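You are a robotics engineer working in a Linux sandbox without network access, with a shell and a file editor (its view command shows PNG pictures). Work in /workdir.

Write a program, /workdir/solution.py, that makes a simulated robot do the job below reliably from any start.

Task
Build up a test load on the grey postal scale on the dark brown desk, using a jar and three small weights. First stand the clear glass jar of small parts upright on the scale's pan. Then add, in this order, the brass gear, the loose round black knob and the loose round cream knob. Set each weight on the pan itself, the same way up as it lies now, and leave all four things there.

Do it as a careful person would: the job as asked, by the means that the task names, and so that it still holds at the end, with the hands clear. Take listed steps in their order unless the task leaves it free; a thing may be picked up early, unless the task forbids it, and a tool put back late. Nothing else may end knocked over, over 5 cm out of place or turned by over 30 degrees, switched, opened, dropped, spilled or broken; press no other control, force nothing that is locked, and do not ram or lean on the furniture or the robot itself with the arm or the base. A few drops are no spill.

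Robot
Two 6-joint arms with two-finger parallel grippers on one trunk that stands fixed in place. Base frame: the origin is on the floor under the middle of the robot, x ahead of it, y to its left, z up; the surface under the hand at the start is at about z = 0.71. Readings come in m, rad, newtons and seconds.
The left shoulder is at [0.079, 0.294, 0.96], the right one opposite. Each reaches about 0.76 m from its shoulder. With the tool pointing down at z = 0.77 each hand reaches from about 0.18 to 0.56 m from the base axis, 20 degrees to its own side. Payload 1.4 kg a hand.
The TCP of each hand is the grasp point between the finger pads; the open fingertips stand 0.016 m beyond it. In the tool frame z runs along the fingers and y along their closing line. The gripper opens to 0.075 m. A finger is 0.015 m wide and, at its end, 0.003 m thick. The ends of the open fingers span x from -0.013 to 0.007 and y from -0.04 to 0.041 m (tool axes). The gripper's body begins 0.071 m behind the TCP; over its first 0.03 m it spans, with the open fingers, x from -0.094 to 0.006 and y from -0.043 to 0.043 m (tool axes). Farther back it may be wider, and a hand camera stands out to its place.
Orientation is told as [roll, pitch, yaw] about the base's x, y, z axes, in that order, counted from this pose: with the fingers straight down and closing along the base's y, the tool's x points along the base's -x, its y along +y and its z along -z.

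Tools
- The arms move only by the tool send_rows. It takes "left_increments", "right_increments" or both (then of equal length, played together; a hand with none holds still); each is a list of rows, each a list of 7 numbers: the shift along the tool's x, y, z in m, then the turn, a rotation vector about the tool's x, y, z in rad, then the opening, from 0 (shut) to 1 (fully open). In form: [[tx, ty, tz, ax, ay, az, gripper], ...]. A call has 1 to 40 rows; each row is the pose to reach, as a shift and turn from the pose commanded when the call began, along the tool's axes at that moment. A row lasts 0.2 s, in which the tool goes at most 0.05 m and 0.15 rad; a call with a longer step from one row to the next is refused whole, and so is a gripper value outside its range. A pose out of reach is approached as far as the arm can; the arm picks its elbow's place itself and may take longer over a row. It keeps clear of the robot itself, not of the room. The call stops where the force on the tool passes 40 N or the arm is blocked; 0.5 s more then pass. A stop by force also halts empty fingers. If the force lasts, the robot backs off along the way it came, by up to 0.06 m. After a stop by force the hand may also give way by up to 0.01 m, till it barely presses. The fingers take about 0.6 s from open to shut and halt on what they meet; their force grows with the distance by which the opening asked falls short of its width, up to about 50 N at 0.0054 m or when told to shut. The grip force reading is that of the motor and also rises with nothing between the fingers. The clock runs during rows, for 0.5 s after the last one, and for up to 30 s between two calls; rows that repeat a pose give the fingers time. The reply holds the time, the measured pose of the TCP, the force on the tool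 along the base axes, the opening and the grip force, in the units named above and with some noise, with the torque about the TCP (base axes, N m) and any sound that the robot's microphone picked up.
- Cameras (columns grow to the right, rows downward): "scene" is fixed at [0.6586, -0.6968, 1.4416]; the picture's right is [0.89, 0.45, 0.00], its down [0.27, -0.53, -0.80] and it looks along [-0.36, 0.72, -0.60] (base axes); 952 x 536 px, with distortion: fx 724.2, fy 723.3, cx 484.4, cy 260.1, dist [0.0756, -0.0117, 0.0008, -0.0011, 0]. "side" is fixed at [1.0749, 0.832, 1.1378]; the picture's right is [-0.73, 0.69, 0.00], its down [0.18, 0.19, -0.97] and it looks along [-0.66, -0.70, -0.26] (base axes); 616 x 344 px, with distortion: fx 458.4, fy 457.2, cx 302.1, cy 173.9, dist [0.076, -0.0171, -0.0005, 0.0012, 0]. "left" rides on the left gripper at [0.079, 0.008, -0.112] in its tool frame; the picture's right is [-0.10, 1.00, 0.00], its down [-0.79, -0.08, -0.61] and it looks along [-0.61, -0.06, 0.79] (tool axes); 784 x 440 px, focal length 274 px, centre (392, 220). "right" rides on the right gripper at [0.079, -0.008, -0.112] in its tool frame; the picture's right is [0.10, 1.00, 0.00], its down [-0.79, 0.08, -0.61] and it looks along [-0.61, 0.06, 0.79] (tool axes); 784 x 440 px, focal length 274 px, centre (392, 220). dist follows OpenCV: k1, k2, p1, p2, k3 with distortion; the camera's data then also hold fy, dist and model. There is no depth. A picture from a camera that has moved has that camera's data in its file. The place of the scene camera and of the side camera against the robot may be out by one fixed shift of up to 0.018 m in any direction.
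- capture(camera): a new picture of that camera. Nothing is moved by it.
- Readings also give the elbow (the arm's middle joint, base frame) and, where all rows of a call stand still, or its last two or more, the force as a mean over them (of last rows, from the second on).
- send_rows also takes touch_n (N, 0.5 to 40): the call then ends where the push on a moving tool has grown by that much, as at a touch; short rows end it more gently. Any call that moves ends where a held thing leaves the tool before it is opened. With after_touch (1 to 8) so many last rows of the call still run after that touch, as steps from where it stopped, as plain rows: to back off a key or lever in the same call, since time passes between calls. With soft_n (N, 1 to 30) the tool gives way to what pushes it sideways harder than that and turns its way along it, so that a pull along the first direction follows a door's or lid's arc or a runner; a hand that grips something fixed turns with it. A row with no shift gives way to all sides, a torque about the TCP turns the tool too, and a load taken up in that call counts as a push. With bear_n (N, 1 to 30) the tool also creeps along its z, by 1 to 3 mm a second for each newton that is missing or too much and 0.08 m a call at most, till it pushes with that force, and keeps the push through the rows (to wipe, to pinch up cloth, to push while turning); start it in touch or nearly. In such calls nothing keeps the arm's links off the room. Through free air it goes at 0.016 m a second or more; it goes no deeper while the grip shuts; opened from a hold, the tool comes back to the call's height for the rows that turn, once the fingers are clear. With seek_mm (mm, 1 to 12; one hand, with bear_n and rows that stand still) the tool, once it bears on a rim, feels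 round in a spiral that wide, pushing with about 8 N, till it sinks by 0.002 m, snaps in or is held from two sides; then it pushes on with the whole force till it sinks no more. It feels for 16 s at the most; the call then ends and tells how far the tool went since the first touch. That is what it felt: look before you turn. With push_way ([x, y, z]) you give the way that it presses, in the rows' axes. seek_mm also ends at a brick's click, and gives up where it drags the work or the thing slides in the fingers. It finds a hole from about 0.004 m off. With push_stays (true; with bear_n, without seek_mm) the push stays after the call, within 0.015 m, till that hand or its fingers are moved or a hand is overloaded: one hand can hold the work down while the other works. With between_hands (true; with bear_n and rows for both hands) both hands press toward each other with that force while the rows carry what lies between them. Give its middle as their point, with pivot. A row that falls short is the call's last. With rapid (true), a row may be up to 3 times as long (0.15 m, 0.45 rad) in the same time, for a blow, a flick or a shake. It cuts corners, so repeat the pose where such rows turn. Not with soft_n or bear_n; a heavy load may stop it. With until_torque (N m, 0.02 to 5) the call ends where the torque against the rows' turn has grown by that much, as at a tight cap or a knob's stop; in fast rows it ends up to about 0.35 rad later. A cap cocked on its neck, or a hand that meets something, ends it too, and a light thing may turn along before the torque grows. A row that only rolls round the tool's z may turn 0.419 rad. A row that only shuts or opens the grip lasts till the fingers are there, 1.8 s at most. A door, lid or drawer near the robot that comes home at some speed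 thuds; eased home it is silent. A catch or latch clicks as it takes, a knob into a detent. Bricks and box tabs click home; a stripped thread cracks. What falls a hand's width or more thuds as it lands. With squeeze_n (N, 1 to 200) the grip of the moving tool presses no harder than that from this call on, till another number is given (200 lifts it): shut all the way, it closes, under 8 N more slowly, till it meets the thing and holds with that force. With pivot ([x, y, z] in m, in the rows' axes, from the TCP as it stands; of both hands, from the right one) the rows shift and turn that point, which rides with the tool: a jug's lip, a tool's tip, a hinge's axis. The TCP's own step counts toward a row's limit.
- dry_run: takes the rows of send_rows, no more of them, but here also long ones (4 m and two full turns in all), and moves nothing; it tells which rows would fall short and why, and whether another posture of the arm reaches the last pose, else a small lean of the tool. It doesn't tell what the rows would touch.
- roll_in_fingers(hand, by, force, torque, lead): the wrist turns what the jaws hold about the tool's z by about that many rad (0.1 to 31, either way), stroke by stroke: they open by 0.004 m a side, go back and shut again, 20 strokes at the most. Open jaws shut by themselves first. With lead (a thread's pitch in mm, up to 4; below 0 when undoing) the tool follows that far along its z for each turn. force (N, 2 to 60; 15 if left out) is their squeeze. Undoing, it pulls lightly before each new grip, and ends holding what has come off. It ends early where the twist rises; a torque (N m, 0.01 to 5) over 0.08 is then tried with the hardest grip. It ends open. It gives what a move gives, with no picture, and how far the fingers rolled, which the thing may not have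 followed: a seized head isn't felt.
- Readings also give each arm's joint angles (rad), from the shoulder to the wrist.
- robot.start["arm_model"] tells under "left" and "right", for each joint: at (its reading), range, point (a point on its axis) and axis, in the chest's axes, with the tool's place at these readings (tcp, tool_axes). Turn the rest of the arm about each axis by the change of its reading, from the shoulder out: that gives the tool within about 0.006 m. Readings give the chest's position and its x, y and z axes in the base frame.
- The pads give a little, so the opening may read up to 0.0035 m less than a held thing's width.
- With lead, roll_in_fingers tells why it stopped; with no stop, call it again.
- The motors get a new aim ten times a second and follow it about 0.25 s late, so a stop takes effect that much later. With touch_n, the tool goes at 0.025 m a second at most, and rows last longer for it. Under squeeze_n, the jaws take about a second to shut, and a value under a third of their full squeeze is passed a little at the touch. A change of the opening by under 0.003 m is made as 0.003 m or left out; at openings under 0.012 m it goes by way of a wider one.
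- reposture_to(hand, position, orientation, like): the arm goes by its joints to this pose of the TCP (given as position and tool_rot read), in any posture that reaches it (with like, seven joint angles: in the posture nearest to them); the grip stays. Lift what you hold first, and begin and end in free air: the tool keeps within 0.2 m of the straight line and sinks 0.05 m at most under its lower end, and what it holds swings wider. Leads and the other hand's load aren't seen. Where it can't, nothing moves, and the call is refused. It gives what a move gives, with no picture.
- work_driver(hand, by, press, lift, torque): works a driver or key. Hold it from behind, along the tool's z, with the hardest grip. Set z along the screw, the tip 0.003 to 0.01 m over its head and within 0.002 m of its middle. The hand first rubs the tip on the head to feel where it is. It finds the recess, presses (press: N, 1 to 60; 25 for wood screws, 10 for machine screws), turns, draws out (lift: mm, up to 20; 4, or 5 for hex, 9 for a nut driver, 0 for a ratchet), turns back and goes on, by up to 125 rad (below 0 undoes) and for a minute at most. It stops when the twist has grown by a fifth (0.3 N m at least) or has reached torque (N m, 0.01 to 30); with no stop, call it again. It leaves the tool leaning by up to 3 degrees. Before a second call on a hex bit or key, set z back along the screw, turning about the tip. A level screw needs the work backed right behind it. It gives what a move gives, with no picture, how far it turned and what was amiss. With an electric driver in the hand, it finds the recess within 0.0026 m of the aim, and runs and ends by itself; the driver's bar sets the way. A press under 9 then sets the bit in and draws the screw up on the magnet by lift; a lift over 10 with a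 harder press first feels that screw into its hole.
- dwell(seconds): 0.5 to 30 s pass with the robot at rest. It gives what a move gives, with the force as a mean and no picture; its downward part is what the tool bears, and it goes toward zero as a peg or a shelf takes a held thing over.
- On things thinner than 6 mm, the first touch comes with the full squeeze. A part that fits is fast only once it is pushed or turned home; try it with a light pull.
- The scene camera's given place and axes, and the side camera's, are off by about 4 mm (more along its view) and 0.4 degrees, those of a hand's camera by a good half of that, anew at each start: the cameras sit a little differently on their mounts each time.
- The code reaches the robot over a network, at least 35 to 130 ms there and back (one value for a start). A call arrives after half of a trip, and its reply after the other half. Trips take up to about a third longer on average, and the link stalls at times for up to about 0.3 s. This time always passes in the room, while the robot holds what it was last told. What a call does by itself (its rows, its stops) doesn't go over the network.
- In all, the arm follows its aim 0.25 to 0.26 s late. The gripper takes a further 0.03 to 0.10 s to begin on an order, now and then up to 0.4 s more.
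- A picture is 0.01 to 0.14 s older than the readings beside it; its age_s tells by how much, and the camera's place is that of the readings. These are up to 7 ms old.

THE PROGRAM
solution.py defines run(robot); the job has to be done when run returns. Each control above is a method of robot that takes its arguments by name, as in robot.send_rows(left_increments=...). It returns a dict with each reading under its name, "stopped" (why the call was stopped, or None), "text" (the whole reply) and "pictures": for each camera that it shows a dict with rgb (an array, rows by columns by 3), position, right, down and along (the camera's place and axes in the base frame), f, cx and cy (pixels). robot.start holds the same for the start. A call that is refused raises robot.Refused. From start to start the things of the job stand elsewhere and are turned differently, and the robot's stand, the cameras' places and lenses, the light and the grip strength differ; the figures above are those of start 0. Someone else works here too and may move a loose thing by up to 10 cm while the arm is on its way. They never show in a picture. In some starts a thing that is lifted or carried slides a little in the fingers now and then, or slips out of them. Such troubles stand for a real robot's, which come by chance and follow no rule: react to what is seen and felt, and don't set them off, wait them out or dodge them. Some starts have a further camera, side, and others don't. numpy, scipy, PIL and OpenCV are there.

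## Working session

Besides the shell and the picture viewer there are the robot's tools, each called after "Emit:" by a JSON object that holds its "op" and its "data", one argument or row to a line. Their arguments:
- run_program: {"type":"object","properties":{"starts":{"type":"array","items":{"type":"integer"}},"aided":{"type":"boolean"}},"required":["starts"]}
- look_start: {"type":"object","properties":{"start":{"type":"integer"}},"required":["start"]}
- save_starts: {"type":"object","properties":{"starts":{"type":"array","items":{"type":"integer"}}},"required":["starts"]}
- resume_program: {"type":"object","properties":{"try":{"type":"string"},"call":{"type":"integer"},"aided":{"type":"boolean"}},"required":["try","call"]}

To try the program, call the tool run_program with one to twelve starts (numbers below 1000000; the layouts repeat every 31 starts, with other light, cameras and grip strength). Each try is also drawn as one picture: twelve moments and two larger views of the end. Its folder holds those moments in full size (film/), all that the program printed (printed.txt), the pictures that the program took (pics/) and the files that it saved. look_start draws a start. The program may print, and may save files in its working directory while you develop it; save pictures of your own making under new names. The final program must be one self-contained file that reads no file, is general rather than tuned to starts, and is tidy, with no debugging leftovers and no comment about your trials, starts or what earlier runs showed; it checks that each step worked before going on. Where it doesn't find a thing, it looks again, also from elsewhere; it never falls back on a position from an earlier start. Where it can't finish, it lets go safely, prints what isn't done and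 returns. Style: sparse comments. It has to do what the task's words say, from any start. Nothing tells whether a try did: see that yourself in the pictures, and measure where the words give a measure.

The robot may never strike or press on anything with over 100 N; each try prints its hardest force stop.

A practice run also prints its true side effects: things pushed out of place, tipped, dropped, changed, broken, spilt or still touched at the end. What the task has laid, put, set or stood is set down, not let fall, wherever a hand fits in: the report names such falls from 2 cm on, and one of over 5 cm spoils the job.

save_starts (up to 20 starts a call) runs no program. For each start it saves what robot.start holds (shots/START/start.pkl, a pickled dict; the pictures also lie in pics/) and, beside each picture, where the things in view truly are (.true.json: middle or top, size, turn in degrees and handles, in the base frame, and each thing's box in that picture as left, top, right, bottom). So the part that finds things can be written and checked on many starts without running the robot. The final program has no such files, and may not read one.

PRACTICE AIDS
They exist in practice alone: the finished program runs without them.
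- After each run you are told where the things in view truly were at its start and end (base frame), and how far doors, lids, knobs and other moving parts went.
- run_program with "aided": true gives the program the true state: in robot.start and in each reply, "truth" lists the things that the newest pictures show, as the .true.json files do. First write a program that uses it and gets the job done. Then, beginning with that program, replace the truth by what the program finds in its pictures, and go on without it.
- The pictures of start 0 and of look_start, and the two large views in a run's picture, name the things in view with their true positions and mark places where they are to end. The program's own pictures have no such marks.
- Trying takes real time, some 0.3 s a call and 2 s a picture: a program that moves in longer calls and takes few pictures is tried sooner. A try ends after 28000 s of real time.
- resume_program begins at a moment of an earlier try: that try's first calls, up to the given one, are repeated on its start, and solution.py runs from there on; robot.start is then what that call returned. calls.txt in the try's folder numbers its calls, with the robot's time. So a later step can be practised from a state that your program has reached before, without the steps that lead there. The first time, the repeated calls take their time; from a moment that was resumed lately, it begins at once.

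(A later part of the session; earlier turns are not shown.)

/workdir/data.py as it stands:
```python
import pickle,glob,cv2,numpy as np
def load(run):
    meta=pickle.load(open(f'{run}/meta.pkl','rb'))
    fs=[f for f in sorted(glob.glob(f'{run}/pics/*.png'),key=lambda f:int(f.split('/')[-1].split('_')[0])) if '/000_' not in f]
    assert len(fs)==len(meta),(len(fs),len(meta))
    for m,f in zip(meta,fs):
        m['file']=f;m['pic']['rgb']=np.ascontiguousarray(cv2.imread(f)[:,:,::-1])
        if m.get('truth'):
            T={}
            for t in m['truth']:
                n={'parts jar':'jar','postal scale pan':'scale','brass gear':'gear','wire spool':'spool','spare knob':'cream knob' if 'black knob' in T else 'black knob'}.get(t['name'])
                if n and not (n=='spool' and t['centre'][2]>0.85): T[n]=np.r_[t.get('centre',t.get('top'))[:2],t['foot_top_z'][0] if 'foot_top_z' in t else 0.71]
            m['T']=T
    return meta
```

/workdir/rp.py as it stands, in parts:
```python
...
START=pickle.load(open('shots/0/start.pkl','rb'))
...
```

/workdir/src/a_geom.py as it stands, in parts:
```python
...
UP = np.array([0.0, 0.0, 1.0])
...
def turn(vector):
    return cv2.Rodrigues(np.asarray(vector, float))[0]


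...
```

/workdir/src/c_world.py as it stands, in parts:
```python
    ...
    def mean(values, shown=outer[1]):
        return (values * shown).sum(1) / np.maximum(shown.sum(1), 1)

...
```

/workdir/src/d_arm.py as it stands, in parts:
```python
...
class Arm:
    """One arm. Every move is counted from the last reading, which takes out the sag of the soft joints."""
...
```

```bash
cd /workdir && cat > lg.sh <<'EOF'
#!/bin/sh
# lg.sh run firstlook lastlook
awk -v a="$2" -v b="$3" '/^ LOOK/{n=$2} n>=a && n<=b' runs/$(echo $1 | sed 's/s/_start/')/log.txt | grep -v "dry every" | sed 's/np.float64//g; s/| err.*//; s/\/0.14 0.[0-5][0-9]/-/g; s/[a-z]*-,* //g; s/\(\.[0-9][0-9][0-9][0-9]\)[0-9]*/\1/g; s/  */ /g' | cut -c1-${4:-190}
EOF
chmod +x lg.sh; ./lg.sh 009s5 12 20; echo; ./lg.sh 009s12 5 18 | grep -v est-true
```

```text
 LOOK 12 0.2s scale/0 0.85, jar/0 0.82, gear/0 0.95, black/0 1.00, cream/0 0.95, 
 est-true sc[-2 -7 0] ja[-3 -7 0] ge[-1 -9 0] bl[-1 -7 0] cr[-1 -8 0] sp[-2 -7 0]
LINE_UP gear 0.0255 0.005
 t51.9 l n3 d [27.4 -3. 30.9] p [0.2944 0.1096 0.7614] F [0.6, 0.4, 2.7] w 0.0399 0.0 
 LOOK 13 0.5s scale/0 0.67, gear/0 0.96, cream/0 0.95, spool/0 0.81 
 est-true sc[-2 -6 0] ja[-3 -7 0] ge[-1 -9 0] bl[-1 -7 0] cr[ 0 -8 0] sp[-1 -7 0]
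LINE_UP gear 0.0 0.004
 t53.5 l n2 d [16.7 -0.3 19.7] p [0.2955 0.1073 0.7391] F [-1.1, 1.0, 4.9] w 0.0399 0.1 
 t54.3 l n1 d [ 3.4 -0.8 1.6] p [0.2975 0.1051 0.7388] F [-1.0, 1.7, 7.2] w 0.0399 0.1 
 t55.1 l n1 d [ 5.3 -1.1 -0.7] p [0.2972 0.1049 0.7386] F [-0.1, 3.3, 8.2] w 0.0399 0.0 
 t55.9 l n1 d [ 5.1 -0.7 -0.9] p [0.2973 0.1049 0.7385] F [-4.0, 2.9, 8.5] w 0.0399 0.0 
 LOOK 14 0.5s scale/0 0.78, scale/0.035 0.00, gear/0 0.95, cream/0 0.94, 
 est-true sc[-2 -6 0] ja[-3 -7 0] ge[-6 -4 0] bl[ 0 -7 0] cr[ 0 -8 0] sp[-1 -7 0]
 t57.2 l n1 d [ 1.5 -0.9 4.4] p [0.3013 0.0998 0.738 ] F [-1.9, 3.5, 10.9] w 0.0399 0.0 
 t58.2 l n1 d [ 5.8 -1. -0.4] p [0.3013 0.0997 0.7378] F [0.0, 3.6, 12.8] w 0.0399 0.1 
 t59.0 l n1 d [ 5.7 -1. -0.6] p [0.3012 0.0996 0.7376] F [-1.6, 1.2, 13.2] w 0.0399 0.1 
 t59.8 l n1 d [ 5.6 -0.9 -0.8] p [0.3011 0.0994 0.7373] F [-3.0, 3.9, 14.5] w 0.0399 0.0 
 LOOK 15 0.6s scale/0 0.75, scale/0.035 0.00, gear/0 0.92, cream/0 0.88, 
 est-true sc[-2 -6 0] ja[-3 -6 0] ge[-12 1 0] bl[ 0 -7 0] cr[ 0 -7 0] sp[-1 -7 0]
 t61.3 l n1 d [ 4.7 0.1 -0.1] p [0.3011 0.0991 0.737 ] F [-2.8, 4.0, 14.7] w 0.0399 0.0 
 t62.0 l n1 d [ 4.7 0.2 -0.4] p [0.301 0.0992 0.7368] F [-1.5, 2.5, 15.5] w 0.0399 0.1 
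 t62.8 l n1 d [ 4.4 0.3 -0.5] p [0.301 0.0999 0.736 ] F [-3.7, 3.1, 17.0] w 0.0399 0.0 
 t63.6 l n1 d [ 3.5 -0.2 -0.6] p [0.3008 0.0996 0.7359] F [-2.7, 2.9, 17.6] w 0.0399 0.0 
 LOOK 16 0.6s scale/0 0.73, scale/0.035 0.00, gear/0 0.94, cream/0 0.95, 
 est-true sc[-2 -6 0] ja[-3 -6 0] ge[-12 2 0] bl[ 0 -7 0] cr[ 0 -7 0] sp[-1 -7 0]
 t65.9 l n3 d [0. 0. 0.] p [0.3019 0.0972 0.7365] F [-2.2, 1.9, 15.3] w 0.0105 54.2 
 t67.1 l n3 d [-17.9 -0.5 -18.8] p [0.2861 0.1133 0.74 ] F [2.5, -1.0, 3.2] w 0.0105 53.7 
 LOOK 17 0.2s cream/0 0.97, 
 est-true sc[-2 -6 0] ja[-3 -6 0] bl[ 0 -7 0] cr[ 0 -7 0] sp[-1 -6 0] HELD [0.291 0.123 0.709 0.733] [-13.4648 3.5378 4.0346]
DELIVER left
CARRY left [ 0.5383 -0.0869 0.778 ] -0.6803
 t72.4 l n22 d [-296.5 79.6 148.5] p [ 0.5304 -0.0385 0.7459] F [-11.5, 16.0, 5.8] w 0.0105 54.4 
 LOOK 18 0.5s scale/0 0.85, spool/0 0.95 
 est-true sc[-4 -2 0] ja[-5 -2 0] bl[ 0 -7 0] cr[ 0 -7 0] sp[ 0 -6 0] HELD [ 0.534 -0.023 0.712 0.741] [-10.0284 -1.9877 6.4184]
 t76.0 l n12 d [-60. -37. -13.8] p [ 0.5421 -0.0882 0.7672] F [4.0, 2.6, 0.4] w 0.0105 54.0 
 t77.4 l n4 d [-17.5 -5.6 -10.5] p [ 0.5424 -0.0886 0.7695] F [7.2, 1.4, -4.3] w 0.0105 53.7 
 t78.8 l n4 d [-15.7 -5.5 -9. ] p [ 0.5285 -0.1039 0.7752] F [7.6, -4.0, -7.1] w 0.0105 54.1 
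 t80.2 l n4 d [-13.3 14.9 -5.4] p [ 0.5293 -0.1031 0.7782] F [-2.8, 3.5, -8.3] w 0.0105 53.6 
 LOOK 19 0.6s scale/0 0.38, scale/0.035 0.19, spool/0 0.53, spool/0.035 0.00, 
 est-true sc[ 4 63 0] ja[ 4 56 -1] bl[ 0 -7 0] cr[ 0 -7 0] sp[ 0 -6 0] HELD [ 0.532 -0.093 0.74 0.76 ] [-7.3879 -2.5111 10.4824]
 LOOK 20 0.6s scale/0 0.35, scale/0.035 0.18, spool/0 0.51, spool/0.035 0.00, 
 est-true sc[ 4 63 0] ja[ 4 56 -1] bl[ 0 -7 0] cr[ 0 -7 0] sp[ 0 -6 0] HELD [ 0.532 -0.093 0.74 0.76 ] [-7.3879 -2.5111 10.4824]
 SETBACK in deliver the scale is no longer where it was
WITHDRAW left
CARRY left [0.2951 0.1109 0.737 ] -0.9281
 t86.2 l n20 d [ 244. 5.1 -187.4] p [0.3309 0.0657 0.7591] F [3.7, -1.0, -6.5] w 0.0105 53.7 

 LOOK 5 0.7s scale/0 0.74, jar/0 0.43, jar/0.035 0.00, cream/0 0.24, cream/0.035 0.00, spool/0 0.99 
 LOOK 6 0.7s scale/0 0.74, jar/0 0.37, jar/0.035 0.00, cream/0 0.09, cream/0.035 0.00, spool/0 0.99 
 SETBACK in line_up the jar is no longer where it was
 SETBACK in pick the jar is no longer where it was
WITHDRAW right
 t21.9 r n3 d [-37.8 -3.3 -45.6] p [ 0.4108 -0.2627 0.8898] F [1.4, -0.5, -3.5] w 0.0747 0.0 
 LOOK 7 0.6s scale/0 0.93, jar/None 0.23, cream/0 0.88, spool/0 0.99 
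 t24.1 r n5 d [ 52.7 -22.7 -181.6] p [ 0.2607 -0.2993 0.999 ] F [1.0, 2.0, -3.1] w 0.0747 0.2 
 SETBACK in transfer the jar is no longer where it was
TRANSFER jar
 t26.1 l n7 d [ -1.6 -301.2 -0.1] p [0.2577 0.0002 1.0013] F [-3.1, 6.0, -4.5] w 0.0037 0.0 
 LOOK 8 0.3s scale/0 0.94, jar/None 0.94, gear/0 0.98, black/0 0.98, cream/0 0.97, spool/0 0.98 
 t28.5 l n7 d [ 81.2 287.1 -30.5] p [0.2618 0.2984 1.0018] F [4.2, -1.3, 3.2] w 0.0037 0.1 
CHOOSE jar
 -> Plan(cost=(0.7164), arm='left', tilt=0.7, yaw=(-1.0949), end_yaw=(-0.4758), spot=array([ 0.043 , -0.0335]))
PICK jar
 t32.0 l n13 d [ -26. -537.4 101.2] p [ 0.3231 -0.2361 0.9171] F [-6.2, 11.3, -1.5] w 0.075 0.1 
LINE_UP jar 0.118 0.02
 t32.8 l n2 d [14.9 -3.2 14.7] p [ 0.3223 -0.2364 0.9129] F [-0.7, 2.7, -0.3] w 0.075 0.0 
 t33.5 l n1 d [11.7 -2.5 12. ] p [ 0.3218 -0.2367 0.9129] F [-2.5, 4.0, 1.2] w 0.075 0.1 
 t34.3 l n1 d [11.7 -1.9 11.9] p [ 0.3218 -0.2367 0.9128] F [-1.2, 3.3, 0.1] w 0.075 0.0 
 t35.1 l n1 d [11.7 -1.9 11.8] p [ 0.3218 -0.2367 0.9128] F [-1.0, 1.9, -0.1] w 0.075 0.0 
 LOOK 9 0.4s jar/0 0.37, jar/0.035 0.32, spool/0 0.33, spool/0.035 0.25, 
 LOOK 10 0.3s jar/0 0.36, jar/0.035 0.36, spool/0 0.30, spool/0.035 0.24, 
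 SETBACK in line_up the jar is no longer where it was
 SETBACK in pick the jar is no longer where it was
WITHDRAW left
 LOOK 11 0.3s jar/None 0.33, spool/0 0.35, spool/0.035 0.23, 
 t39.5 l n13 d [ 284.8 174.8 -433.5] p [0.2615 0.2986 0.9961] F [0.0, -1.8, -3.0] w 0.075 0.0 
 SETBACK in transfer the jar is no longer where it was
TRANSFER jar
 t41.4 l n7 d [ -3. -298.6 -5.8] p [0.2605 0.0016 1.0044] F [-3.5, 6.3, -3.9] w 0.004 0.0 
 LOOK 12 0.3s scale/0 0.99, jar/None 0.92, gear/0 0.98, black/0 0.98, cream/0 0.98, spool/0 0.98 
 t43.8 l n7 d [ 85.6 284.7 -27. ] p [0.2598 0.2996 1.0029] F [3.3, -2.0, 3.1] w 0.004 0.1 
CHOOSE jar
 -> Plan(cost=(0.7163), arm='left', tilt=0.7, yaw=(-1.0943), end_yaw=(-0.4762), spot=array([ 0.043 , -0.0335]))
PICK jar
 t47.4 l n13 d [ -27.6 -538.7 103.4] p [ 0.3256 -0.2373 0.9142] F [-2.7, 7.3, 0.2] w 0.0747 0.0 
LINE_UP jar 0.118 0.02
 t48.1 l n1 d [14.3 -2.7 12.4] p [ 0.3251 -0.2376 0.9144] F [-2.5, 6.8, 0.6] w 0.0747 0.1 
 t48.9 l n1 d [14.5 -2.1 12.5] p [ 0.3251 -0.2376 0.9144] F [-2.1, 6.9, 0.3] w 0.0747 0.0 
 t49.7 l n1 d [14.5 -2.1 12.5] p [ 0.3251 -0.2376 0.9144] F [-3.5, 5.9, 0.4] w 0.0747 0.0 
 t50.4 l n1 d [14.5 -2.1 12.5] p [ 0.3251 -0.2376 0.9144] F [-3.2, 6.0, -0.3] w 0.0747 0.2 
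 LOOK 13 0.2s jar/0 0.82, spool/0 0.45, spool/0.035 0.65, spool/0.14 0.68 
LINE_UP jar 0.0730 0.005
 t51.5 l n3 d [35.6 7.2 30.9] p [ 0.3251 -0.2376 0.9144] F [-2.3, 5.7, 0.5] w 0.0747 0.1 
 t52.3 l n3 d [35.6 7.2 30.9] p [ 0.3251 -0.2376 0.9144] F [-2.5, 5.9, -0.6] w 0.0747 0.1 
 t53.0 l n3 d [35.6 7.2 30.9] p [ 0.3251 -0.2376 0.9144] F [-2.1, 5.7, -0.5] w 0.0747 0.0 
 t53.8 l n3 d [35.6 7.2 30.9] p [ 0.3251 -0.2376 0.9144] F [-2.9, 6.1, -0.5] w 0.0747 0.0 
 LOOK 14 0.2s jar/0 0.93, spool/0 0.84 
 t54.8 l n3 d [35.4 5.2 31. ] p [ 0.3251 -0.2376 0.9144] F [-2.1, 5.5, 0.3] w 0.0747 0.1 
 t55.6 l n3 d [35.4 5.2 31. ] p [ 0.3251 -0.2376 0.9144] F [-2.7, 5.2, 0.2] w 0.0747 0.1 
 t56.4 l n3 d [35.4 5.2 31. ] p [ 0.3251 -0.2376 0.9144] F [-3.5, 5.7, -0.5] w 0.0747 0.0 
 t57.1 l n3 d [35.4 5.2 31. ] p [ 0.3251 -0.2376 0.9144] F [-2.7, 7.1, 0.1] w 0.0747 0.1 
 LOOK 15 0.2s jar/0 0.97, spool/0 0.93 
 t58.1 l n3 d [35.6 3.9 31. ] p [ 0.3251 -0.2376 0.9144] F [-2.6, 6.2, -0.1] w 0.0747 0.1 
 t58.9 l n3 d [35.6 3.9 31. ] p [ 0.3251 -0.2376 0.9144] F [-2.2, 5.4, -0.5] w 0.0747 0.0 
 t59.8 l n3 d [35.6 3.9 31. ] p [ 0.3251 -0.2376 0.9144] F [-2.0, 5.8, -1.1] w 0.0747 0.2 
 t60.6 l n3 d [35.6 3.9 31. ] p [ 0.3251 -0.2376 0.9144] F [-3.3, 6.4, -1.0] w 0.0747 0.0 
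 LOOK 16 0.2s jar/0 0.98, spool/0 0.97 
 t61.6 l n3 d [35.6 3.3 31. ] p [ 0.3251 -0.2376 0.9144] F [-2.8, 6.4, 0.0] w 0.0747 0.0 
 t62.4 l n3 d [35.6 3.3 31. ] p [ 0.3251 -0.2376 0.9144] F [-3.2, 5.1, -0.8] w 0.0747 0.1 
 t63.1 l n3 d [35.6 3.3 31. ] p [ 0.3251 -0.2376 0.9144] F [-3.3, 6.9, 0.3] w 0.0747 0.0 
 t63.9 l n3 d [35.6 3.3 31. ] p [ 0.3251 -0.2376 0.9144] F [-2.8, 6.3, -0.7] w 0.0747 0.1 
 LOOK 17 0.1s jar/0 0.99, spool/0 0.98 
 t64.9 l n3 d [35.7 3. 31.1] p [ 0.3251 -0.2376 0.9144] F [-3.4, 6.8, 0.1] w 0.0747 0.1 
 t65.6 l n3 d [35.7 3. 31.1] p [ 0.3251 -0.2376 0.9144] F [-2.7, 5.9, -1.4] w 0.0747 0.0 
 t66.4 l n3 d [35.7 3. 31.1] p [ 0.3251 -0.2376 0.9144] F [-2.7, 6.3, -0.4] w 0.0747 0.0 
 t67.2 l n3 d [35.7 3. 31.1] p [ 0.3251 -0.2376 0.9144] F [-1.3, 5.9, -1.3] w 0.0747 0.1 
 LOOK 18 0.1s jar/0 0.99, spool/0 0.98 
 SETBACK in line_up the hand did not line up with the jar
 SETBACK in pick the hand did not line up with the jar
WITHDRAW left
 t68.1 l n1 d [-8.2 -0.9 -8. ] p [ 0.325 -0.2374 0.9237] F [-2.7, 7.2, -2.3] w 0.0747 0.0 
```

```bash
cd /workdir && grep -E "LOOK (8|9|12|13|14|17|18) " runs/009_start12/log.txt | sed 's/s .*| err/ err/'; sed -n '28,36p' runs/009_start12/calls.txt | cut -c1-400; OMP_NUM_THREADS=1 python3 rp.py 009s12 7 9 13 17; ls runs/009_start12/film
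```

```text
 LOOK 8 0.3 err [-4.4  4.7  2.1] [ 12.   12.4 -10.3]
 LOOK 9 0.4 err [-4.4  4.7  2.1] [11.4 12.6 -9.6]
 LOOK 12 0.3 err [-4.5  4.6  2.1] [10.1 12.2 -9.4]
 LOOK 13 0.2 err [-4.2  5.7  2.3] [  3.9   8.9 -25.6]
 LOOK 14 0.2 err [-3.6  5.7  0.6] [  6.1  10.1 -26. ]
 LOOK 17 0.1 err [-3.1  6.  -0.9] [  8.9  10.8 -26. ]
 LOOK 18 0.1 err [-3.   6.1 -1. ] [  9.1  11.  -25.9]
28 32.8 s send_rows
29 33.5 s send_rows
30 34.3 s send_rows
31 35.1 s send_rows
32 35.1 s capture
33 35.6 s capture
34 36.0 s capture
35 39.5 s send_rows
36 41.4 s send_rows
009s12 7 scale/0 0.93, jar/None 0.23, gear/0.14 0.26, black/0.14 0.28, cream/0 0.88, spool/0 0.99
009s12 9 scale/0.14 0.00, jar/0 0.37, jar/0.035 0.32, jar/0.14 0.32, gear/0.14 0.00, black/0.14 0.00, cream/0.14 0.00, spool/0 0.33, spool/0.035 0.25, spool/0.14 0.44
009s12 13 scale/0.14 0.00, jar/0 0.82, gear/0.14 0.00, black/0.14 0.00, cream/0.14 0.00, spool/0 0.45, spool/0.035 0.65, spool/0.14 0.68
009s12 17 scale/0.14 0.00, jar/0 0.99, gear/0.14 0.00, black/0.14 0.00, cream/0.14 0.00, spool/0 0.98
00_0s.png
01_26s.png
02_47s.png
03_68s.png
04_91s.png
05_108s.png
06_136s.png
07_162s.png
08_201s.png
09_249s.png
10_291s.png
11_344s.png
```

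View /workdir/v/a.jpg

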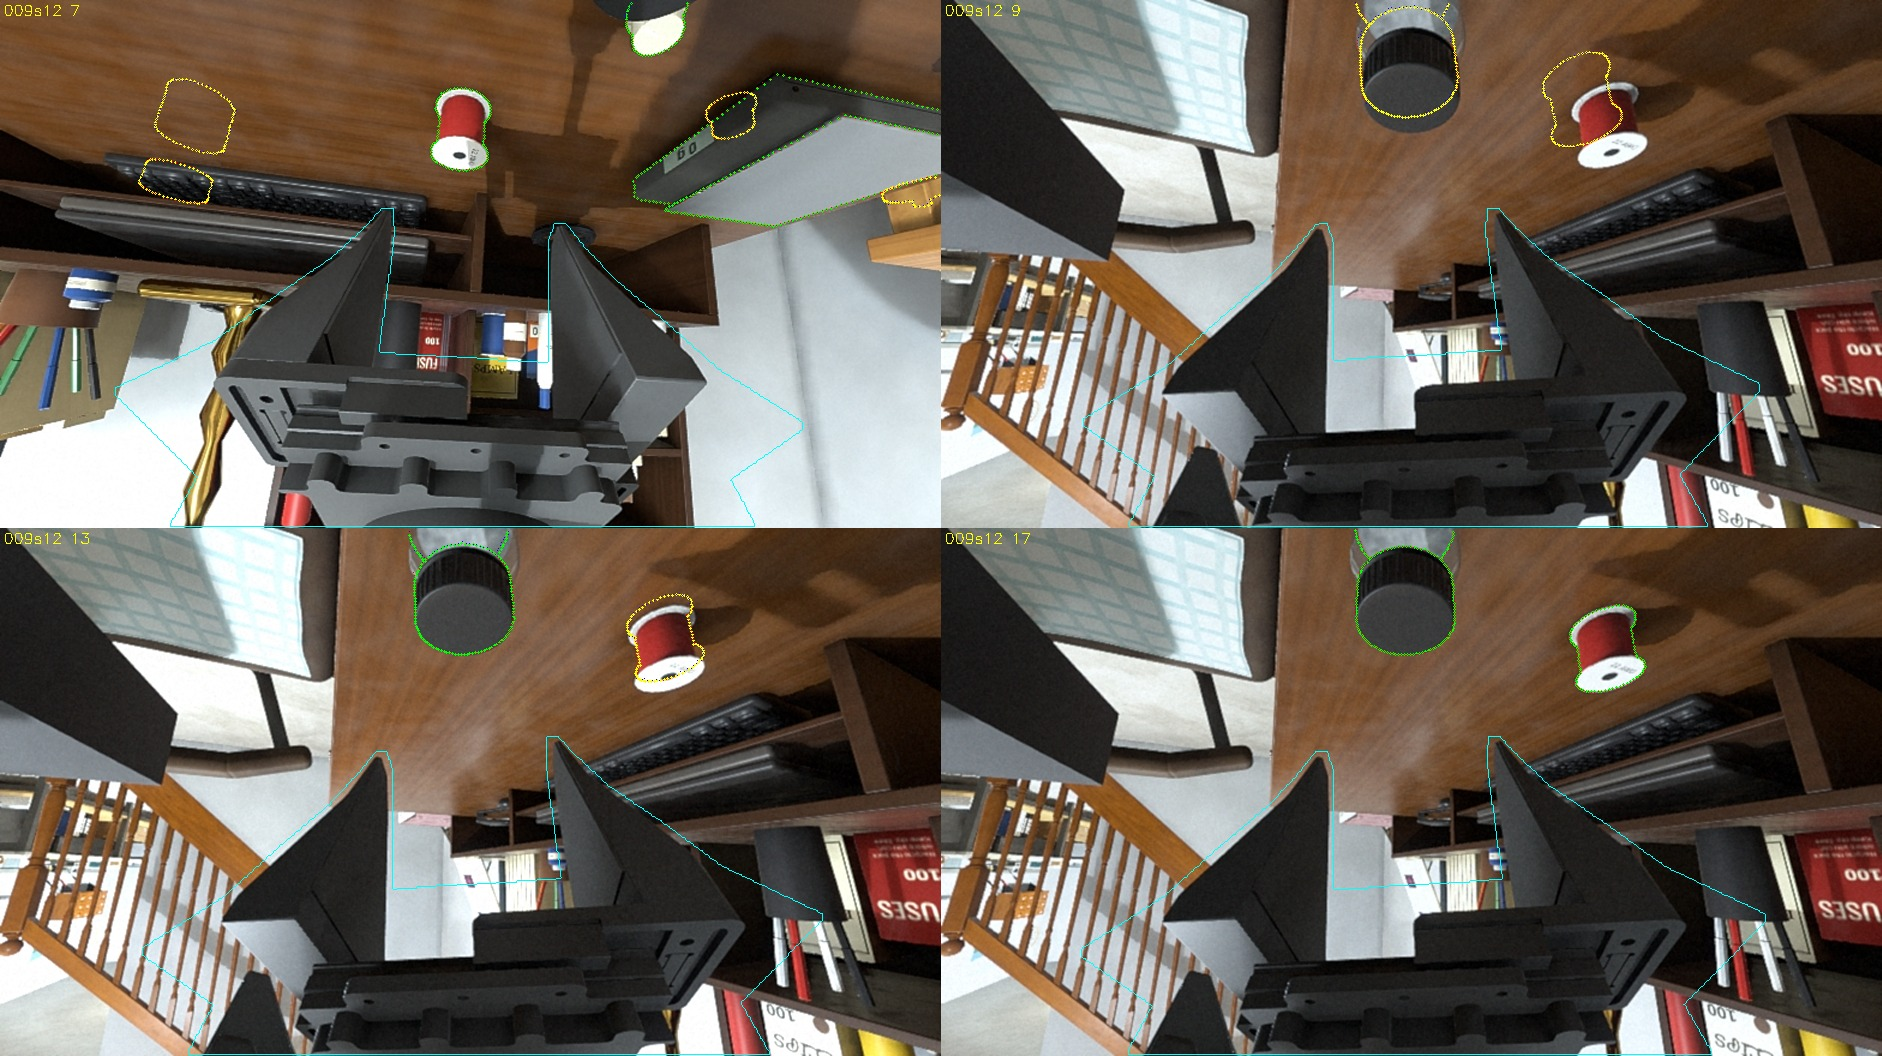

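```bash
cd /workdir && cat > t_joint.py <<'EOF'
from rp import *
class R:pass
r=R();r.start=START
def jac(A,q,p,Rm):
    rotation, shift, columns,tq = np.eye(3), np.zeros(3), [],[]
    for axis, pivot, angle in zip(A.axes, A.pivots, q - A.model_angles):
        lever = p - rotation @ pivot - shift
        columns.append(np.r_[Rm.T @ rotation @ axis, np.cross(rotation @ axis, lever)])
        tq.append(np.cross(rotation@axis,lever+Rm@[-0.046,0,-0.14])[2])
        joint = turn(axis * angle)
        rotation, shift = rotation @ joint, shift + rotation @ (pivot - joint @ pivot)
    k=[0,1,3,4,5,6]
    return np.array(columns).T[:,k],np.array(tq)[k]
for run in sorted(glob.glob('runs/00[789]_*')):
    if run.endswith('start5'):continue
    M=pickle.load(open(run+'/meta.pkl','rb'))
    for side in('left','right'):
        A=Arm(r,side);D=[];E=[];Js=[];T=[]
        for i,m in enumerate(M):
            if m['side']!=side or i<4 or len(m['seen'])<2:continue
            e=(m['state'][:6] if side=='left' else m['state'][9:15]).copy()
            g=m['state'][18:21]-np.r_[m['truth'][1]['top'][:2],0.71];yaw=m['state'][21]
            e[3:]-=g+np.cross(UP*yaw,m['p']-m['state'][18:21]);e[:3]-=m['R'].T@UP*yaw
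            J,tq=jac(A,m['q'],m['p'],m['R']);Js.append(J);E.append(e);T.append(tq)
        if len(E)<8:continue
        w=np.r_[[0.2]*3,[1]*3];E=np.array(E);Js=np.array(Js)
        dq=np.linalg.lstsq((Js*w[:,None]).reshape(-1,6),(E*w).ravel(),rcond=None)[0];res=E-Js@dq
        s=np.r_[[57.3]*3,[1000]*3]
        print(run[5:],side[0],len(E),'raw',(E.std(0)*s).round(1),'joint',(np.sqrt((res**2).mean(0))*s).round(1),'dq',np.degrees(dq).round(1))
EOF
OMP_NUM_THREADS=1 python3 t_joint.py; python3 - <<'EOF'
import json,glob,pickle,numpy as np
seen={}
for f in sorted(glob.glob('/workdir/shots/3/pics/*.true.json')+glob.glob('/workdir/shots/2/pics/*.true.json')):
    for t in json.load(open(f))['things']:
        c=t.get('centre')
        if c and abs(c[1])>0.35 and c[0]<0.6 and 'size' in t: seen[f[15],t['name']]=(c,t['size'])
for k,v in seen.items():print(k,v)
print([(np.round(d['left_position'],2).tolist(),np.round(d['right_position'],2).tolist()) for d in (pickle.load(open(f'/workdir/shots/{s}/start.pkl','rb')) for s in range(0,20,2))])
EOF
```

```text
007_start1 l 18 raw [1.  0.3 0.6 3.9 5.2 1.7] joint [0.4 0.6 0.3 3.4 5.2 4.5] dq [-2.8  2.4 -3.2  6.1 -2.  -0.1]
007_start1 r 16 raw [0.2 0.2 0.1 0.7 1.5 1.1] joint [0.2 0.2 0.1 0.9 1.1 1.5] dq [-0.1 -0.4  0.6 -0.2  1.   2.6]
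007_start2 r 31 raw [  31.     5.1   19.9 1007.7  481.2    0.9] joint [  45.6   44.4   22.1 1024.6  769.1   89.4] dq [ 47.7 -66.8  82.7  17.5 177.8 365.4]
008_start0 l 24 raw [ 26.3   9.2  14.9 534.6 592.2   1.8] joint [ 74.8  56.5  20.2 602.  700.1  66.8] dq [ -40.6  -17.8    1.4   65.  -135.9 -365.3]
008_start0 r 9 raw [ 28.1   4.4  13.5 932.5 568.    2.2] joint [  79.4   70.6   33.7 1149.7  909.9  206. ] dq [137.4 -67.2  35.3 119.1 154.5 473.7]
008_start3 l 13 raw [ 20.2   4.5   9.3 347.5 468.5   1.6] joint [ 51.9  43.8  18.  451.7 631.7  89. ] dq [-134.    53.3  -97.3   44.3 -188.4 -447.2]
008_start3 r 24 raw [ 33.1   3.2  16.  726.4 516.5   1.8] joint [ 42.   31.6  18.  813.7 648.5 113.8] dq [ 64.3  23.  -70.9  82.6 153.8 393.8]
008_start4 l 15 raw [ 38.8   5.4  19.6 297.5 628.4   0.7] joint [ 86.9  47.5  27.3 436.3 788.2  32.8] dq [-109.6  -14.    18.7   39.5 -134.  -444.4]
008_start4 r 14 raw [ 38.5   3.5  22.3 625.7 698.3   2. ] joint [ 81.9  46.3  36.1 715.8 971.1 144.7] dq [ 102.7 -104.9  124.3   28.8  190.4  400.4]
008_start6 l 15 raw [ 30.1   4.6  15.5 617.3 621.4   2.1] joint [ 57.7  49.6  21.8 676.2 706.7  75.3] dq [ -52.3   14.4  -45.7   48.2 -178.2 -360.9]
008_start6 r 14 raw [ 38.3   4.4  19.6 860.6 616.6   1.4] joint [ 61.4  26.8  30.1 875.5 851.8 159.5] dq [ 62.  -84.9 119.2 -37.1 145.8 392.7]
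008_start7 l 18 raw [0.8 0.4 0.5 2.  4.3 0.8] joint [0.8 0.3 0.5 1.7 4.4 1.2] dq [ 0.2  0.3 -0.5  0.5  0.7 -0.8]
008_start7 r 15 raw [0.4 0.3 0.3 1.3 2.7 1.1] joint [0.4 0.2 0.3 1.7 3.  1.2] dq [-0.9  0.2 -0.3  1.1 -1.4  1.2]
009_start10 l 25 raw [ 36.2   3.   23.  644.7 467.7   2.7] joint [ 58.2  63.   27.2 750.2 512.8  71.3] dq [ -49.6  -34.7   44.2   21.3 -189.8 -347.9]
009_start10 r 10 raw [  6.5   3.5   2.2 572.  276.5   1.4] joint [ 14.9   7.7   4.1 400.3 291.3 155.9] dq [  21.6 -197.7  320.9 -121.6  118.8  358.2]
009_start11 l 12 raw [  3.5   3.5   2.1 382.2 682.1   1.4] joint [ 111.7   46.    27.1  488.3 1028.6  100. ] dq [-122.    80.9 -150.3  163.4 -127.4 -456.7]
009_start11 r 21 raw [ 31.9   4.5  17.2 656.6 479.8   1.1] joint [ 80.6  53.7  26.2 642.9 742.8  92.6] dq [  87.   -73.2  135.9 -105.7  146.7  407.8]
009_start12 l 85 raw [ 21.8   6.   14.5 227.4  61.7   2.4] joint [ 11.5  21.6  11.1 239.1  47.1 175.3] dq [  66.8 -510.6  879.9 -349.3 -201.3 -202.8]
009_start8 l 8 raw [  7.8   1.8   6.2 389.5 730.6   1.8] joint [ 87.   30.9  24.4 542.  962.9  44.2] dq [ -97.3   21.8  -36.7   32.4 -210.1 -376.1]
009_start8 r 19 raw [ 28.9   5.1  22.3 941.7 373.1   1.6] joint [  40.7   41.6   29.3 1021.6  664.8   68. ] dq [104.1 -50.9  89.  -57.2 247.2 382. ]
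009_start9 l 11 raw [  3.2   0.9   2.8 272.  442.5   1.7] joint [ 30.3   6.2   8.6 380.1 622.7  16.9] dq [-141.9   13.1  -23.9    7.2 -300.4 -388.6]
009_start9 r 23 raw [  5.8   5.3   3.3 682.3 508.1   1.6] joint [ 34.7  35.9  10.1 790.4 718.9  58.2] dq [ 96.1  15.  -45.   68.4 192.6 406.2]
('2', 'parts jar') ([0.394, -0.556, 0.76], [0.056, 0.056, 0.1])
('2', 'spare knob') ([0.376, -0.459, 0.721], [0.034, 0.034, 0.022])
('2', 'wire spool') ([0.55, -0.578, 0.735], [0.052, 0.052, 0.05])
('3', 'wire spool') ([0.5, -0.363, 0.735], [0.052, 0.052, 0.05])
[([0.33, 0.21, 0.97], [0.29, -0.43, 0.96]), ([0.27, -0.04, 0.94], [0.33, -0.44, 0.96]), ([0.36, 0.16, 0.94], [0.32, -0.54, 0.94]), ([0.32, 0.1, 0.96], [0.34, -0.19, 0.94]), ([0.33, 0.07, 0.94], [0.24, -0.49, 1.0]), ([0.26, 0.07, 0.99], [0.33, -0.22, 1.01]), ([0.35, 0.19, 0.94], [0.35, -0.18, 0.96]), ([0.31, 0.11, 0.94], [0.35, -0.18, 0.94]), ([0.29, 0.16, 1.01], [0.33, -0.52, 0.94]), ([0.27, 0.03, 0.97], [0.33, -0.28, 1.02])]
```

```bash
cd /workdir && ls && cat build.sh && wc -l src/* && cat src/a_geom.py src/b_view.py
```

```text
build.sh
calib0.py
crop.py
data.py
feat.py
fing.py
gather1.py
held.py
kin.py
lg.sh
m.py
mont.py
pics
probe_lib.py
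prof.py
rec1.pkl
rec2.pkl
rp.py
runs
shots
solution.py
src
start0
summ.py
t_cal.py
t_dbg.py
t_det.py
t_joint.py
t_mount.py
t_plan.py
t_sc.py
t_show.py
t_stat.py
t_true.py
t_yaw.py
true.pkl
v
#!/bin/sh
cd /workdir
if [ "$1" = final ]; then cat src/[a-f]_*.py > solution.py; else cat src/[a-f]_*.py src/z_dev.py > solution.py; fi
python3 -c "import ast;ast.parse(open('/workdir/solution.py').read())" && wc -l solution.py
  112 src/a_geom.py
  114 src/b_view.py
  268 src/c_world.py
   72 src/d_arm.py
  103 src/e_plan.py
  225 src/f_job.py
   62 src/z_dev.py
  956 total
"""Load the postal scale: the jar first, then the gear, the black knob and the cream knob."""
import itertools
from collections import namedtuple

import cv2
import numpy as np
from scipy import ndimage
from scipy.spatial.transform import Rotation

DESK = 0.71
DESK_AREA = (0.15, -0.75), (0.75, 0.4)
SCALE_MIDDLE = np.array([0.0, -0.022, 0.0])
SCALE_HALF = np.array([0.089, 0.102])
PAN_HALF = np.array([0.089, 0.0795])
PAN_HEIGHT = 0.041
UP = np.array([0.0, 0.0, 1.0])
FINGERS_DOWN = np.diag([-1.0, 1.0, -1.0])
FULL_OPEN = 0.075
ORDER = ("jar", "gear", "black knob", "cream knob")

# Points of the hand, in tool axes.
PINCH = np.array([-0.002, 0.0, 0.008])
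TIP_CORNER = np.array([0.006, 0.0, 0.016])
CAMERA = np.array([0.079, 0.0, -0.112])
WRIST = np.array([-0.046, 0.0, -0.24])

JOINT_PLAY = np.array([0.008, 0.002, 0.0, 0.002, 0.003, 0.003, 0.003])
TILTS = (0.1, 0.22, 0.34, 0.46, 0.58, 0.7)
HUTCH_FRONT = 0.66
CARRY_GAP = 0.018
CLEAR_HEIGHT = 0.9
PARK_X, PARK_HEIGHT = 0.26, 1.0
HIGH_LOOKOUTS = {"right": [((0.26, -0.15, 1.0), 0.2), ((0.26, -0.4, 1.0), 0.0)],
                 "left": [((0.26, 0.0, 1.0), -0.3), ((0.26, 0.2, 1.0), -0.3)]}
LOW_LOOKOUTS = {"right": [((0.36, -0.48, 0.93), -0.4), ((0.47, -0.35, 0.93), 0.3), ((0.33, -0.2, 0.92), 0.6),
                          ((0.47, -0.13, 0.93), 0.0)],
                "left": [((0.33, 0.0, 0.92), -0.8), ((0.47, 0.08, 0.93), -0.2), ((0.36, 0.2, 0.93), -0.2)]}

# tips: height of the fingertips over the thing's foot; wish: its preferred offset from the pan's middle.
Grip = namedtuple("Grip", "tips opening width wish")
GRIPS = {"jar": Grip(0.042, 0.075, 0.056, (0.06, -0.05)),
         "gear": Grip(0.0075, 0.04, 0.01, (0.02, 0.038)),
         "black knob": Grip(0.007, 0.058, 0.03, (-0.05, 0.038)),
         "cream knob": Grip(0.007, 0.058, 0.03, (-0.05, -0.038))}
Plan = namedtuple("Plan", "cost arm tilt yaw end_yaw spot")
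# foot: in tool axes; tilt: that of the tool which holds it upright; origin: the TCP's place and yaw at the grasp.
Load = namedtuple("Load", "name foot tilt origin")


# ---------------------------------------------------------------- shapes

def turn(vector):
    return cv2.Rodrigues(np.asarray(vector, float))[0]


def turn_of(matrix):
    return Rotation.from_matrix(matrix).as_rotvec()


def attitude(yaw, tilt):
    """The tool's axes with the fingers leaning by tilt from straight down, toward the heading yaw."""
    return turn(UP * yaw) @ turn([0, -tilt, 0]) @ FINGERS_DOWN


def ramp(value, low, high):
    return np.clip((value - low) / (high - low), 0.0, 1.0)


def drum(*rings, count=24):
    """Points of a convex body of revolution, from (radius, height) pairs."""
    a = np.linspace(0, 2 * np.pi, count, endpoint=False)
    return np.vstack([np.c_[r * np.cos(a), r * np.sin(a), np.full(count, z)] for r, z in rings])


def frame(half_x, y0, y1, z, count=8):
    """Points along the sides of a level rectangle."""
    corners = np.array([[-half_x, y0, z], [half_x, y0, z], [half_x, y1, z], [-half_x, y1, z]])
    return np.vstack([np.linspace(corners[i - 1], corners[i], count, endpoint=False) for i in range(4)])


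# Convex parts of each thing, from the middle of its foot (the scale: from under the pan's middle).
KNOB = [drum((0.017, 0.0), (0.017, 0.0045), (0.0143, 0.006)), drum((0.0143, 0.006), (0.014, 0.022))]
PARTS = {
    "scale": [np.vstack([frame(0.082, -0.1223, 0.0695, 0.0045), frame(0.084, -0.1243, 0.0715, 0.0075),
                         frame(0.084, -0.1243, 0.0715, 0.031), frame(0.08, -0.1203, 0.0675, 0.035)]),
              np.vstack([frame(0.089, -0.0795, 0.0795, z) for z in (0.0375, 0.0405)])],
    "jar": [drum((0.0256, 0.001), (0.0256, 0.044)), drum((0.0234, 0.081), (0.0234, 0.1))],
    "gear": [drum((0.0217, 0.0), (0.0217, 0.0057)), drum((0.005, 0.0057), (0.005, 0.018))],
    "black knob": KNOB,
    "cream knob": KNOB,
    "spool": [drum((0.0263, 0.0), (0.0263, 0.002)), drum((0.0216, 0.002), (0.0216, 0.048)),
              drum((0.0263, 0.048), (0.0263, 0.05))],
}
RADIUS = {"jar": 0.028, "gear": 0.022, "black knob": 0.017, "cream knob": 0.017, "spool": 0.026}
HEIGHT = {"jar": 0.1, "gear": 0.018, "black knob": 0.022, "cream knob": 0.022, "spool": 0.05}

# Cuts across a finger, from its tip back: tool z, front x, inner and outer face beyond the half opening.
FINGER_CUTS = ((0.016, -0.004, 0.0, 0.002), (0.0, -0.019, 0.0005, 0.0055), (-0.02, -0.039, 0.0015, 0.0115),
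               (-0.04, -0.06, 0.003, 0.0215), (-0.057, -0.094, 0.003, 0.029), (-0.071, -0.094, 0.003, 0.042))


def finger(side, opening, cuts=FINGER_CUTS):
    rims = [np.array([[x, side * (opening / 2 + y), z] for x, y in
                      ((0.006, inner), (0.006, outer), (front, outer), (front, inner))])
            for z, front, inner, outer in cuts]
    return [np.vstack(pair) for pair in zip(rims, rims[1:])]


def gripper_parts(opening):
    body = np.array(list(itertools.product((-0.094, 0.006), (-0.052, 0.052), (-0.058, -0.1))))
    return finger(-1, opening) + finger(1, opening) + [body]


# ---------------------------------------------------------------- pictures

COLOUR_BINS = 32


class View:
    """One picture of a hand camera, with colour maps that are balanced on the grey gripper."""

    def __init__(self, side, picture, position, rotation, opening):
        self.side, self.position, self.rotation, self.opening = side, position, rotation, opening
        self.focal, self.centre = picture["f"], np.array([picture["cx"], picture["cy"]]) - 0.5
        self.mount_axes = rotation.T @ np.array([picture[k] for k in ("right", "down", "along")]).T
        self.mount = rotation.T @ (picture["position"] - position)
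        rgb = cv2.GaussianBlur(np.asarray(picture["rgb"], np.float32), (0, 0), 0.7)
        rows, columns = self.shape = rgb.shape[:2]
        grey = rgb[int(0.83 * rows):, int(0.38 * columns):int(0.61 * columns)].mean((0, 1))
        clipped = ramp(rgb.min(2), 235, 250)
        rgb *= grey.mean() / grey
        log = np.log(rgb + 4)
        red, yellow = ((log[..., k] - log[..., k + 1]) * (1 - clipped) for k in (0, 1))
        light = np.log(rgb.mean(2) + 4)
        self.rgb = rgb
        levels = ramp(red, -0.2, 0.9), ramp(yellow, -0.2, 1.3), ramp(light, 2.2, 5.7)
        self.colour = np.ravel_multi_index([(level * COLOUR_BINS).astype(int) for level in levels],
                                           (COLOUR_BINS,) * 3, mode="clip")
        brass = ramp(yellow - red, 0.08, 0.25) * ramp(red, 0.42, 0.34) * ramp(yellow, 0.25, 0.35)
        wire = ramp(red - yellow, 0.35, 0.6) * ramp(red, 0.55, 0.75)
        wood = ramp(red, 0.13, 0.27) * ramp(rgb[..., 0] - rgb[..., 1], 4, 10) * (1 - brass) * (1 - wire)
        self.maps = np.dstack([wood, brass, wire, light, red + yellow, 0 * wood]).astype(np.float32)
        self.hidden = np.zeros(self.shape, np.uint8)

    def pixels(self, points):
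        """Pixels of points given in the camera's axes."""
        return points[..., :2] / np.maximum(points[..., 2:], 1e-3) * self.focal + self.centre

    def read(self, image, pixels):
        flat = np.clip(pixels.reshape(-1, 2), -10, 1e4).astype(np.float32)
        chunks = [cv2.remap(image, flat[None, i:i + 30000], None, cv2.INTER_LINEAR,
                            borderMode=cv2.BORDER_REPLICATE)[0] for i in range(0, len(flat), 30000)]
        return np.concatenate(chunks).reshape(pixels.shape[:-1] + image.shape[2:])

    def shows(self, pixels):
        inside = ((pixels > 1) & (pixels < np.array(self.shape[::-1]) - 2)).all(-1)
        return inside & (self.read(self.hidden, pixels) == 0)

    def hulls(self, parts):
        """For each convex part in the camera's axes: the indices and pixels of its outline."""
        found = []
        for part in parts:
            index = np.flatnonzero(part[:, 2] > 0.015)
            if len(index) > 2:
                index = index[cv2.convexHull(self.pixels(part[index]).astype(np.float32),
                                             returnPoints=False).ravel()]
            found.append((index, self.pixels(part[index])))
        return found

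    def mask(self, parts, grow=0):
        mask = np.zeros(self.shape, np.uint8)
        for _, hull in self.hulls(parts):
            if len(hull) > 2:
                cv2.fillConvexPoly(mask, np.round(hull * 8).astype(np.int32), 255, shift=3)
        return cv2.dilate(mask, np.ones((2 * grow + 1,) * 2, np.uint8))

    def outline(self, parts, seen_parts):
        """Points on the outline of a shape, in its own axes, and their outward normals in the picture."""
        hulls = self.hulls(seen_parts)
        points, normals = [np.zeros((0, 3))], [np.zeros((0, 2))]
        for k, (index, hull) in enumerate(hulls):
            if len(index) < 3:
                continue
            after = np.roll(index, -1)
            lengths = np.linalg.norm(parts[k][after] - parts[k][index], axis=1)
            sides = np.roll(hull, -1, 0) - hull
            count = int(np.clip(np.linalg.norm(sides, axis=1).sum() / 2.5, 12, 150))
            at = np.interp((np.arange(count) + 0.5) / count * lengths.sum(),
                           np.r_[0, np.cumsum(lengths)], np.arange(len(index) + 1))
            i, share = at.astype(int), (at % 1)[:, None]
            normal = sides[i, ::-1] * [1, -1] / (np.linalg.norm(sides[i], axis=1, keepdims=True) + 1e-9)
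            pixel = self.pixels(seen_parts[k][index[i]] * (1 - share) + seen_parts[k][after[i]] * share)
            keep = self.shows(pixel)
            for j, (_, other) in enumerate(hulls):
                if j != k and len(other) > 2:
                    edge, to = np.roll(other, -1, 0) - other, (pixel + normal)[:, None] - other
                    keep &= (edge[:, 0] * to[..., 1] - edge[:, 1] * to[..., 0]).min(1) < 0
            points.append((parts[k][index[i]] * (1 - share) + parts[k][after[i]] * share)[keep])
            normals.append(normal[keep])
        return np.vstack(points), np.vstack(normals)

    def ownership(self, seen_parts):
        """For each pixel, how likely its colour belongs to the shape rather than to its surroundings."""
        inner, free = self.mask(seen_parts) > 0, self.hidden == 0
        counts = []
        for region in (inner & free, (self.mask(seen_parts, 9) > 0) & ~inner & free):
            count = np.bincount(self.colour[region], minlength=COLOUR_BINS ** 3) / max(region.sum(), 1)
            counts.append(ndimage.gaussian_filter(count.reshape((COLOUR_BINS,) * 3), (0.8, 1.0, 1.0)) + 1e-6)
        return (counts[0] / (counts[0] + counts[1])).astype(np.float32).ravel()[self.colour]

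    def edges(self, pixels, normals, ownership, reach):
        """The best edge along each normal: its pixel, and how clear it is (0 to 1)."""
        steps = np.arange(-2 * reach - 6, 2 * reach + 7) / 2
        line = pixels[:, None] + steps[:, None] * normals[:, None]
        rgb, own = self.read(self.rgb, line), self.read(ownership, line)
        slope = rgb[:, 7:-5] - rgb[:, 5:-7]
        slope = np.hypot(slope.mean(2), 2.5 * slope.std(2)) / (rgb.mean((1, 2))[:, None] + 20)
        window = ndimage.uniform_filter1d(own, 5, axis=1)
        change = np.maximum(window[:, 2:-10] - window[:, 10:-2], 0)
        clear = np.sqrt(slope / 0.12) * (0.1 + change) * self.shows(line[:, 6:-6])
        rank = ndimage.gaussian_filter1d(clear, 1.0, axis=1) * np.exp(-0.5 * (steps[6:-6] / reach) ** 2)
        best, row = np.clip(rank.argmax(1), 1, rank.shape[1] - 2), np.arange(len(pixels))
        before, peak, after = rank[row, best - 1], rank[row, best], rank[row, best + 1]
        fine = np.clip((after - before) / np.maximum(2 * peak - before - after, 1e-6), -1, 1) / 4
        return pixels + (steps[6:-6][best] + fine)[:, None] * normals, ramp(clear[row, best], 0.04, 0.4)
```

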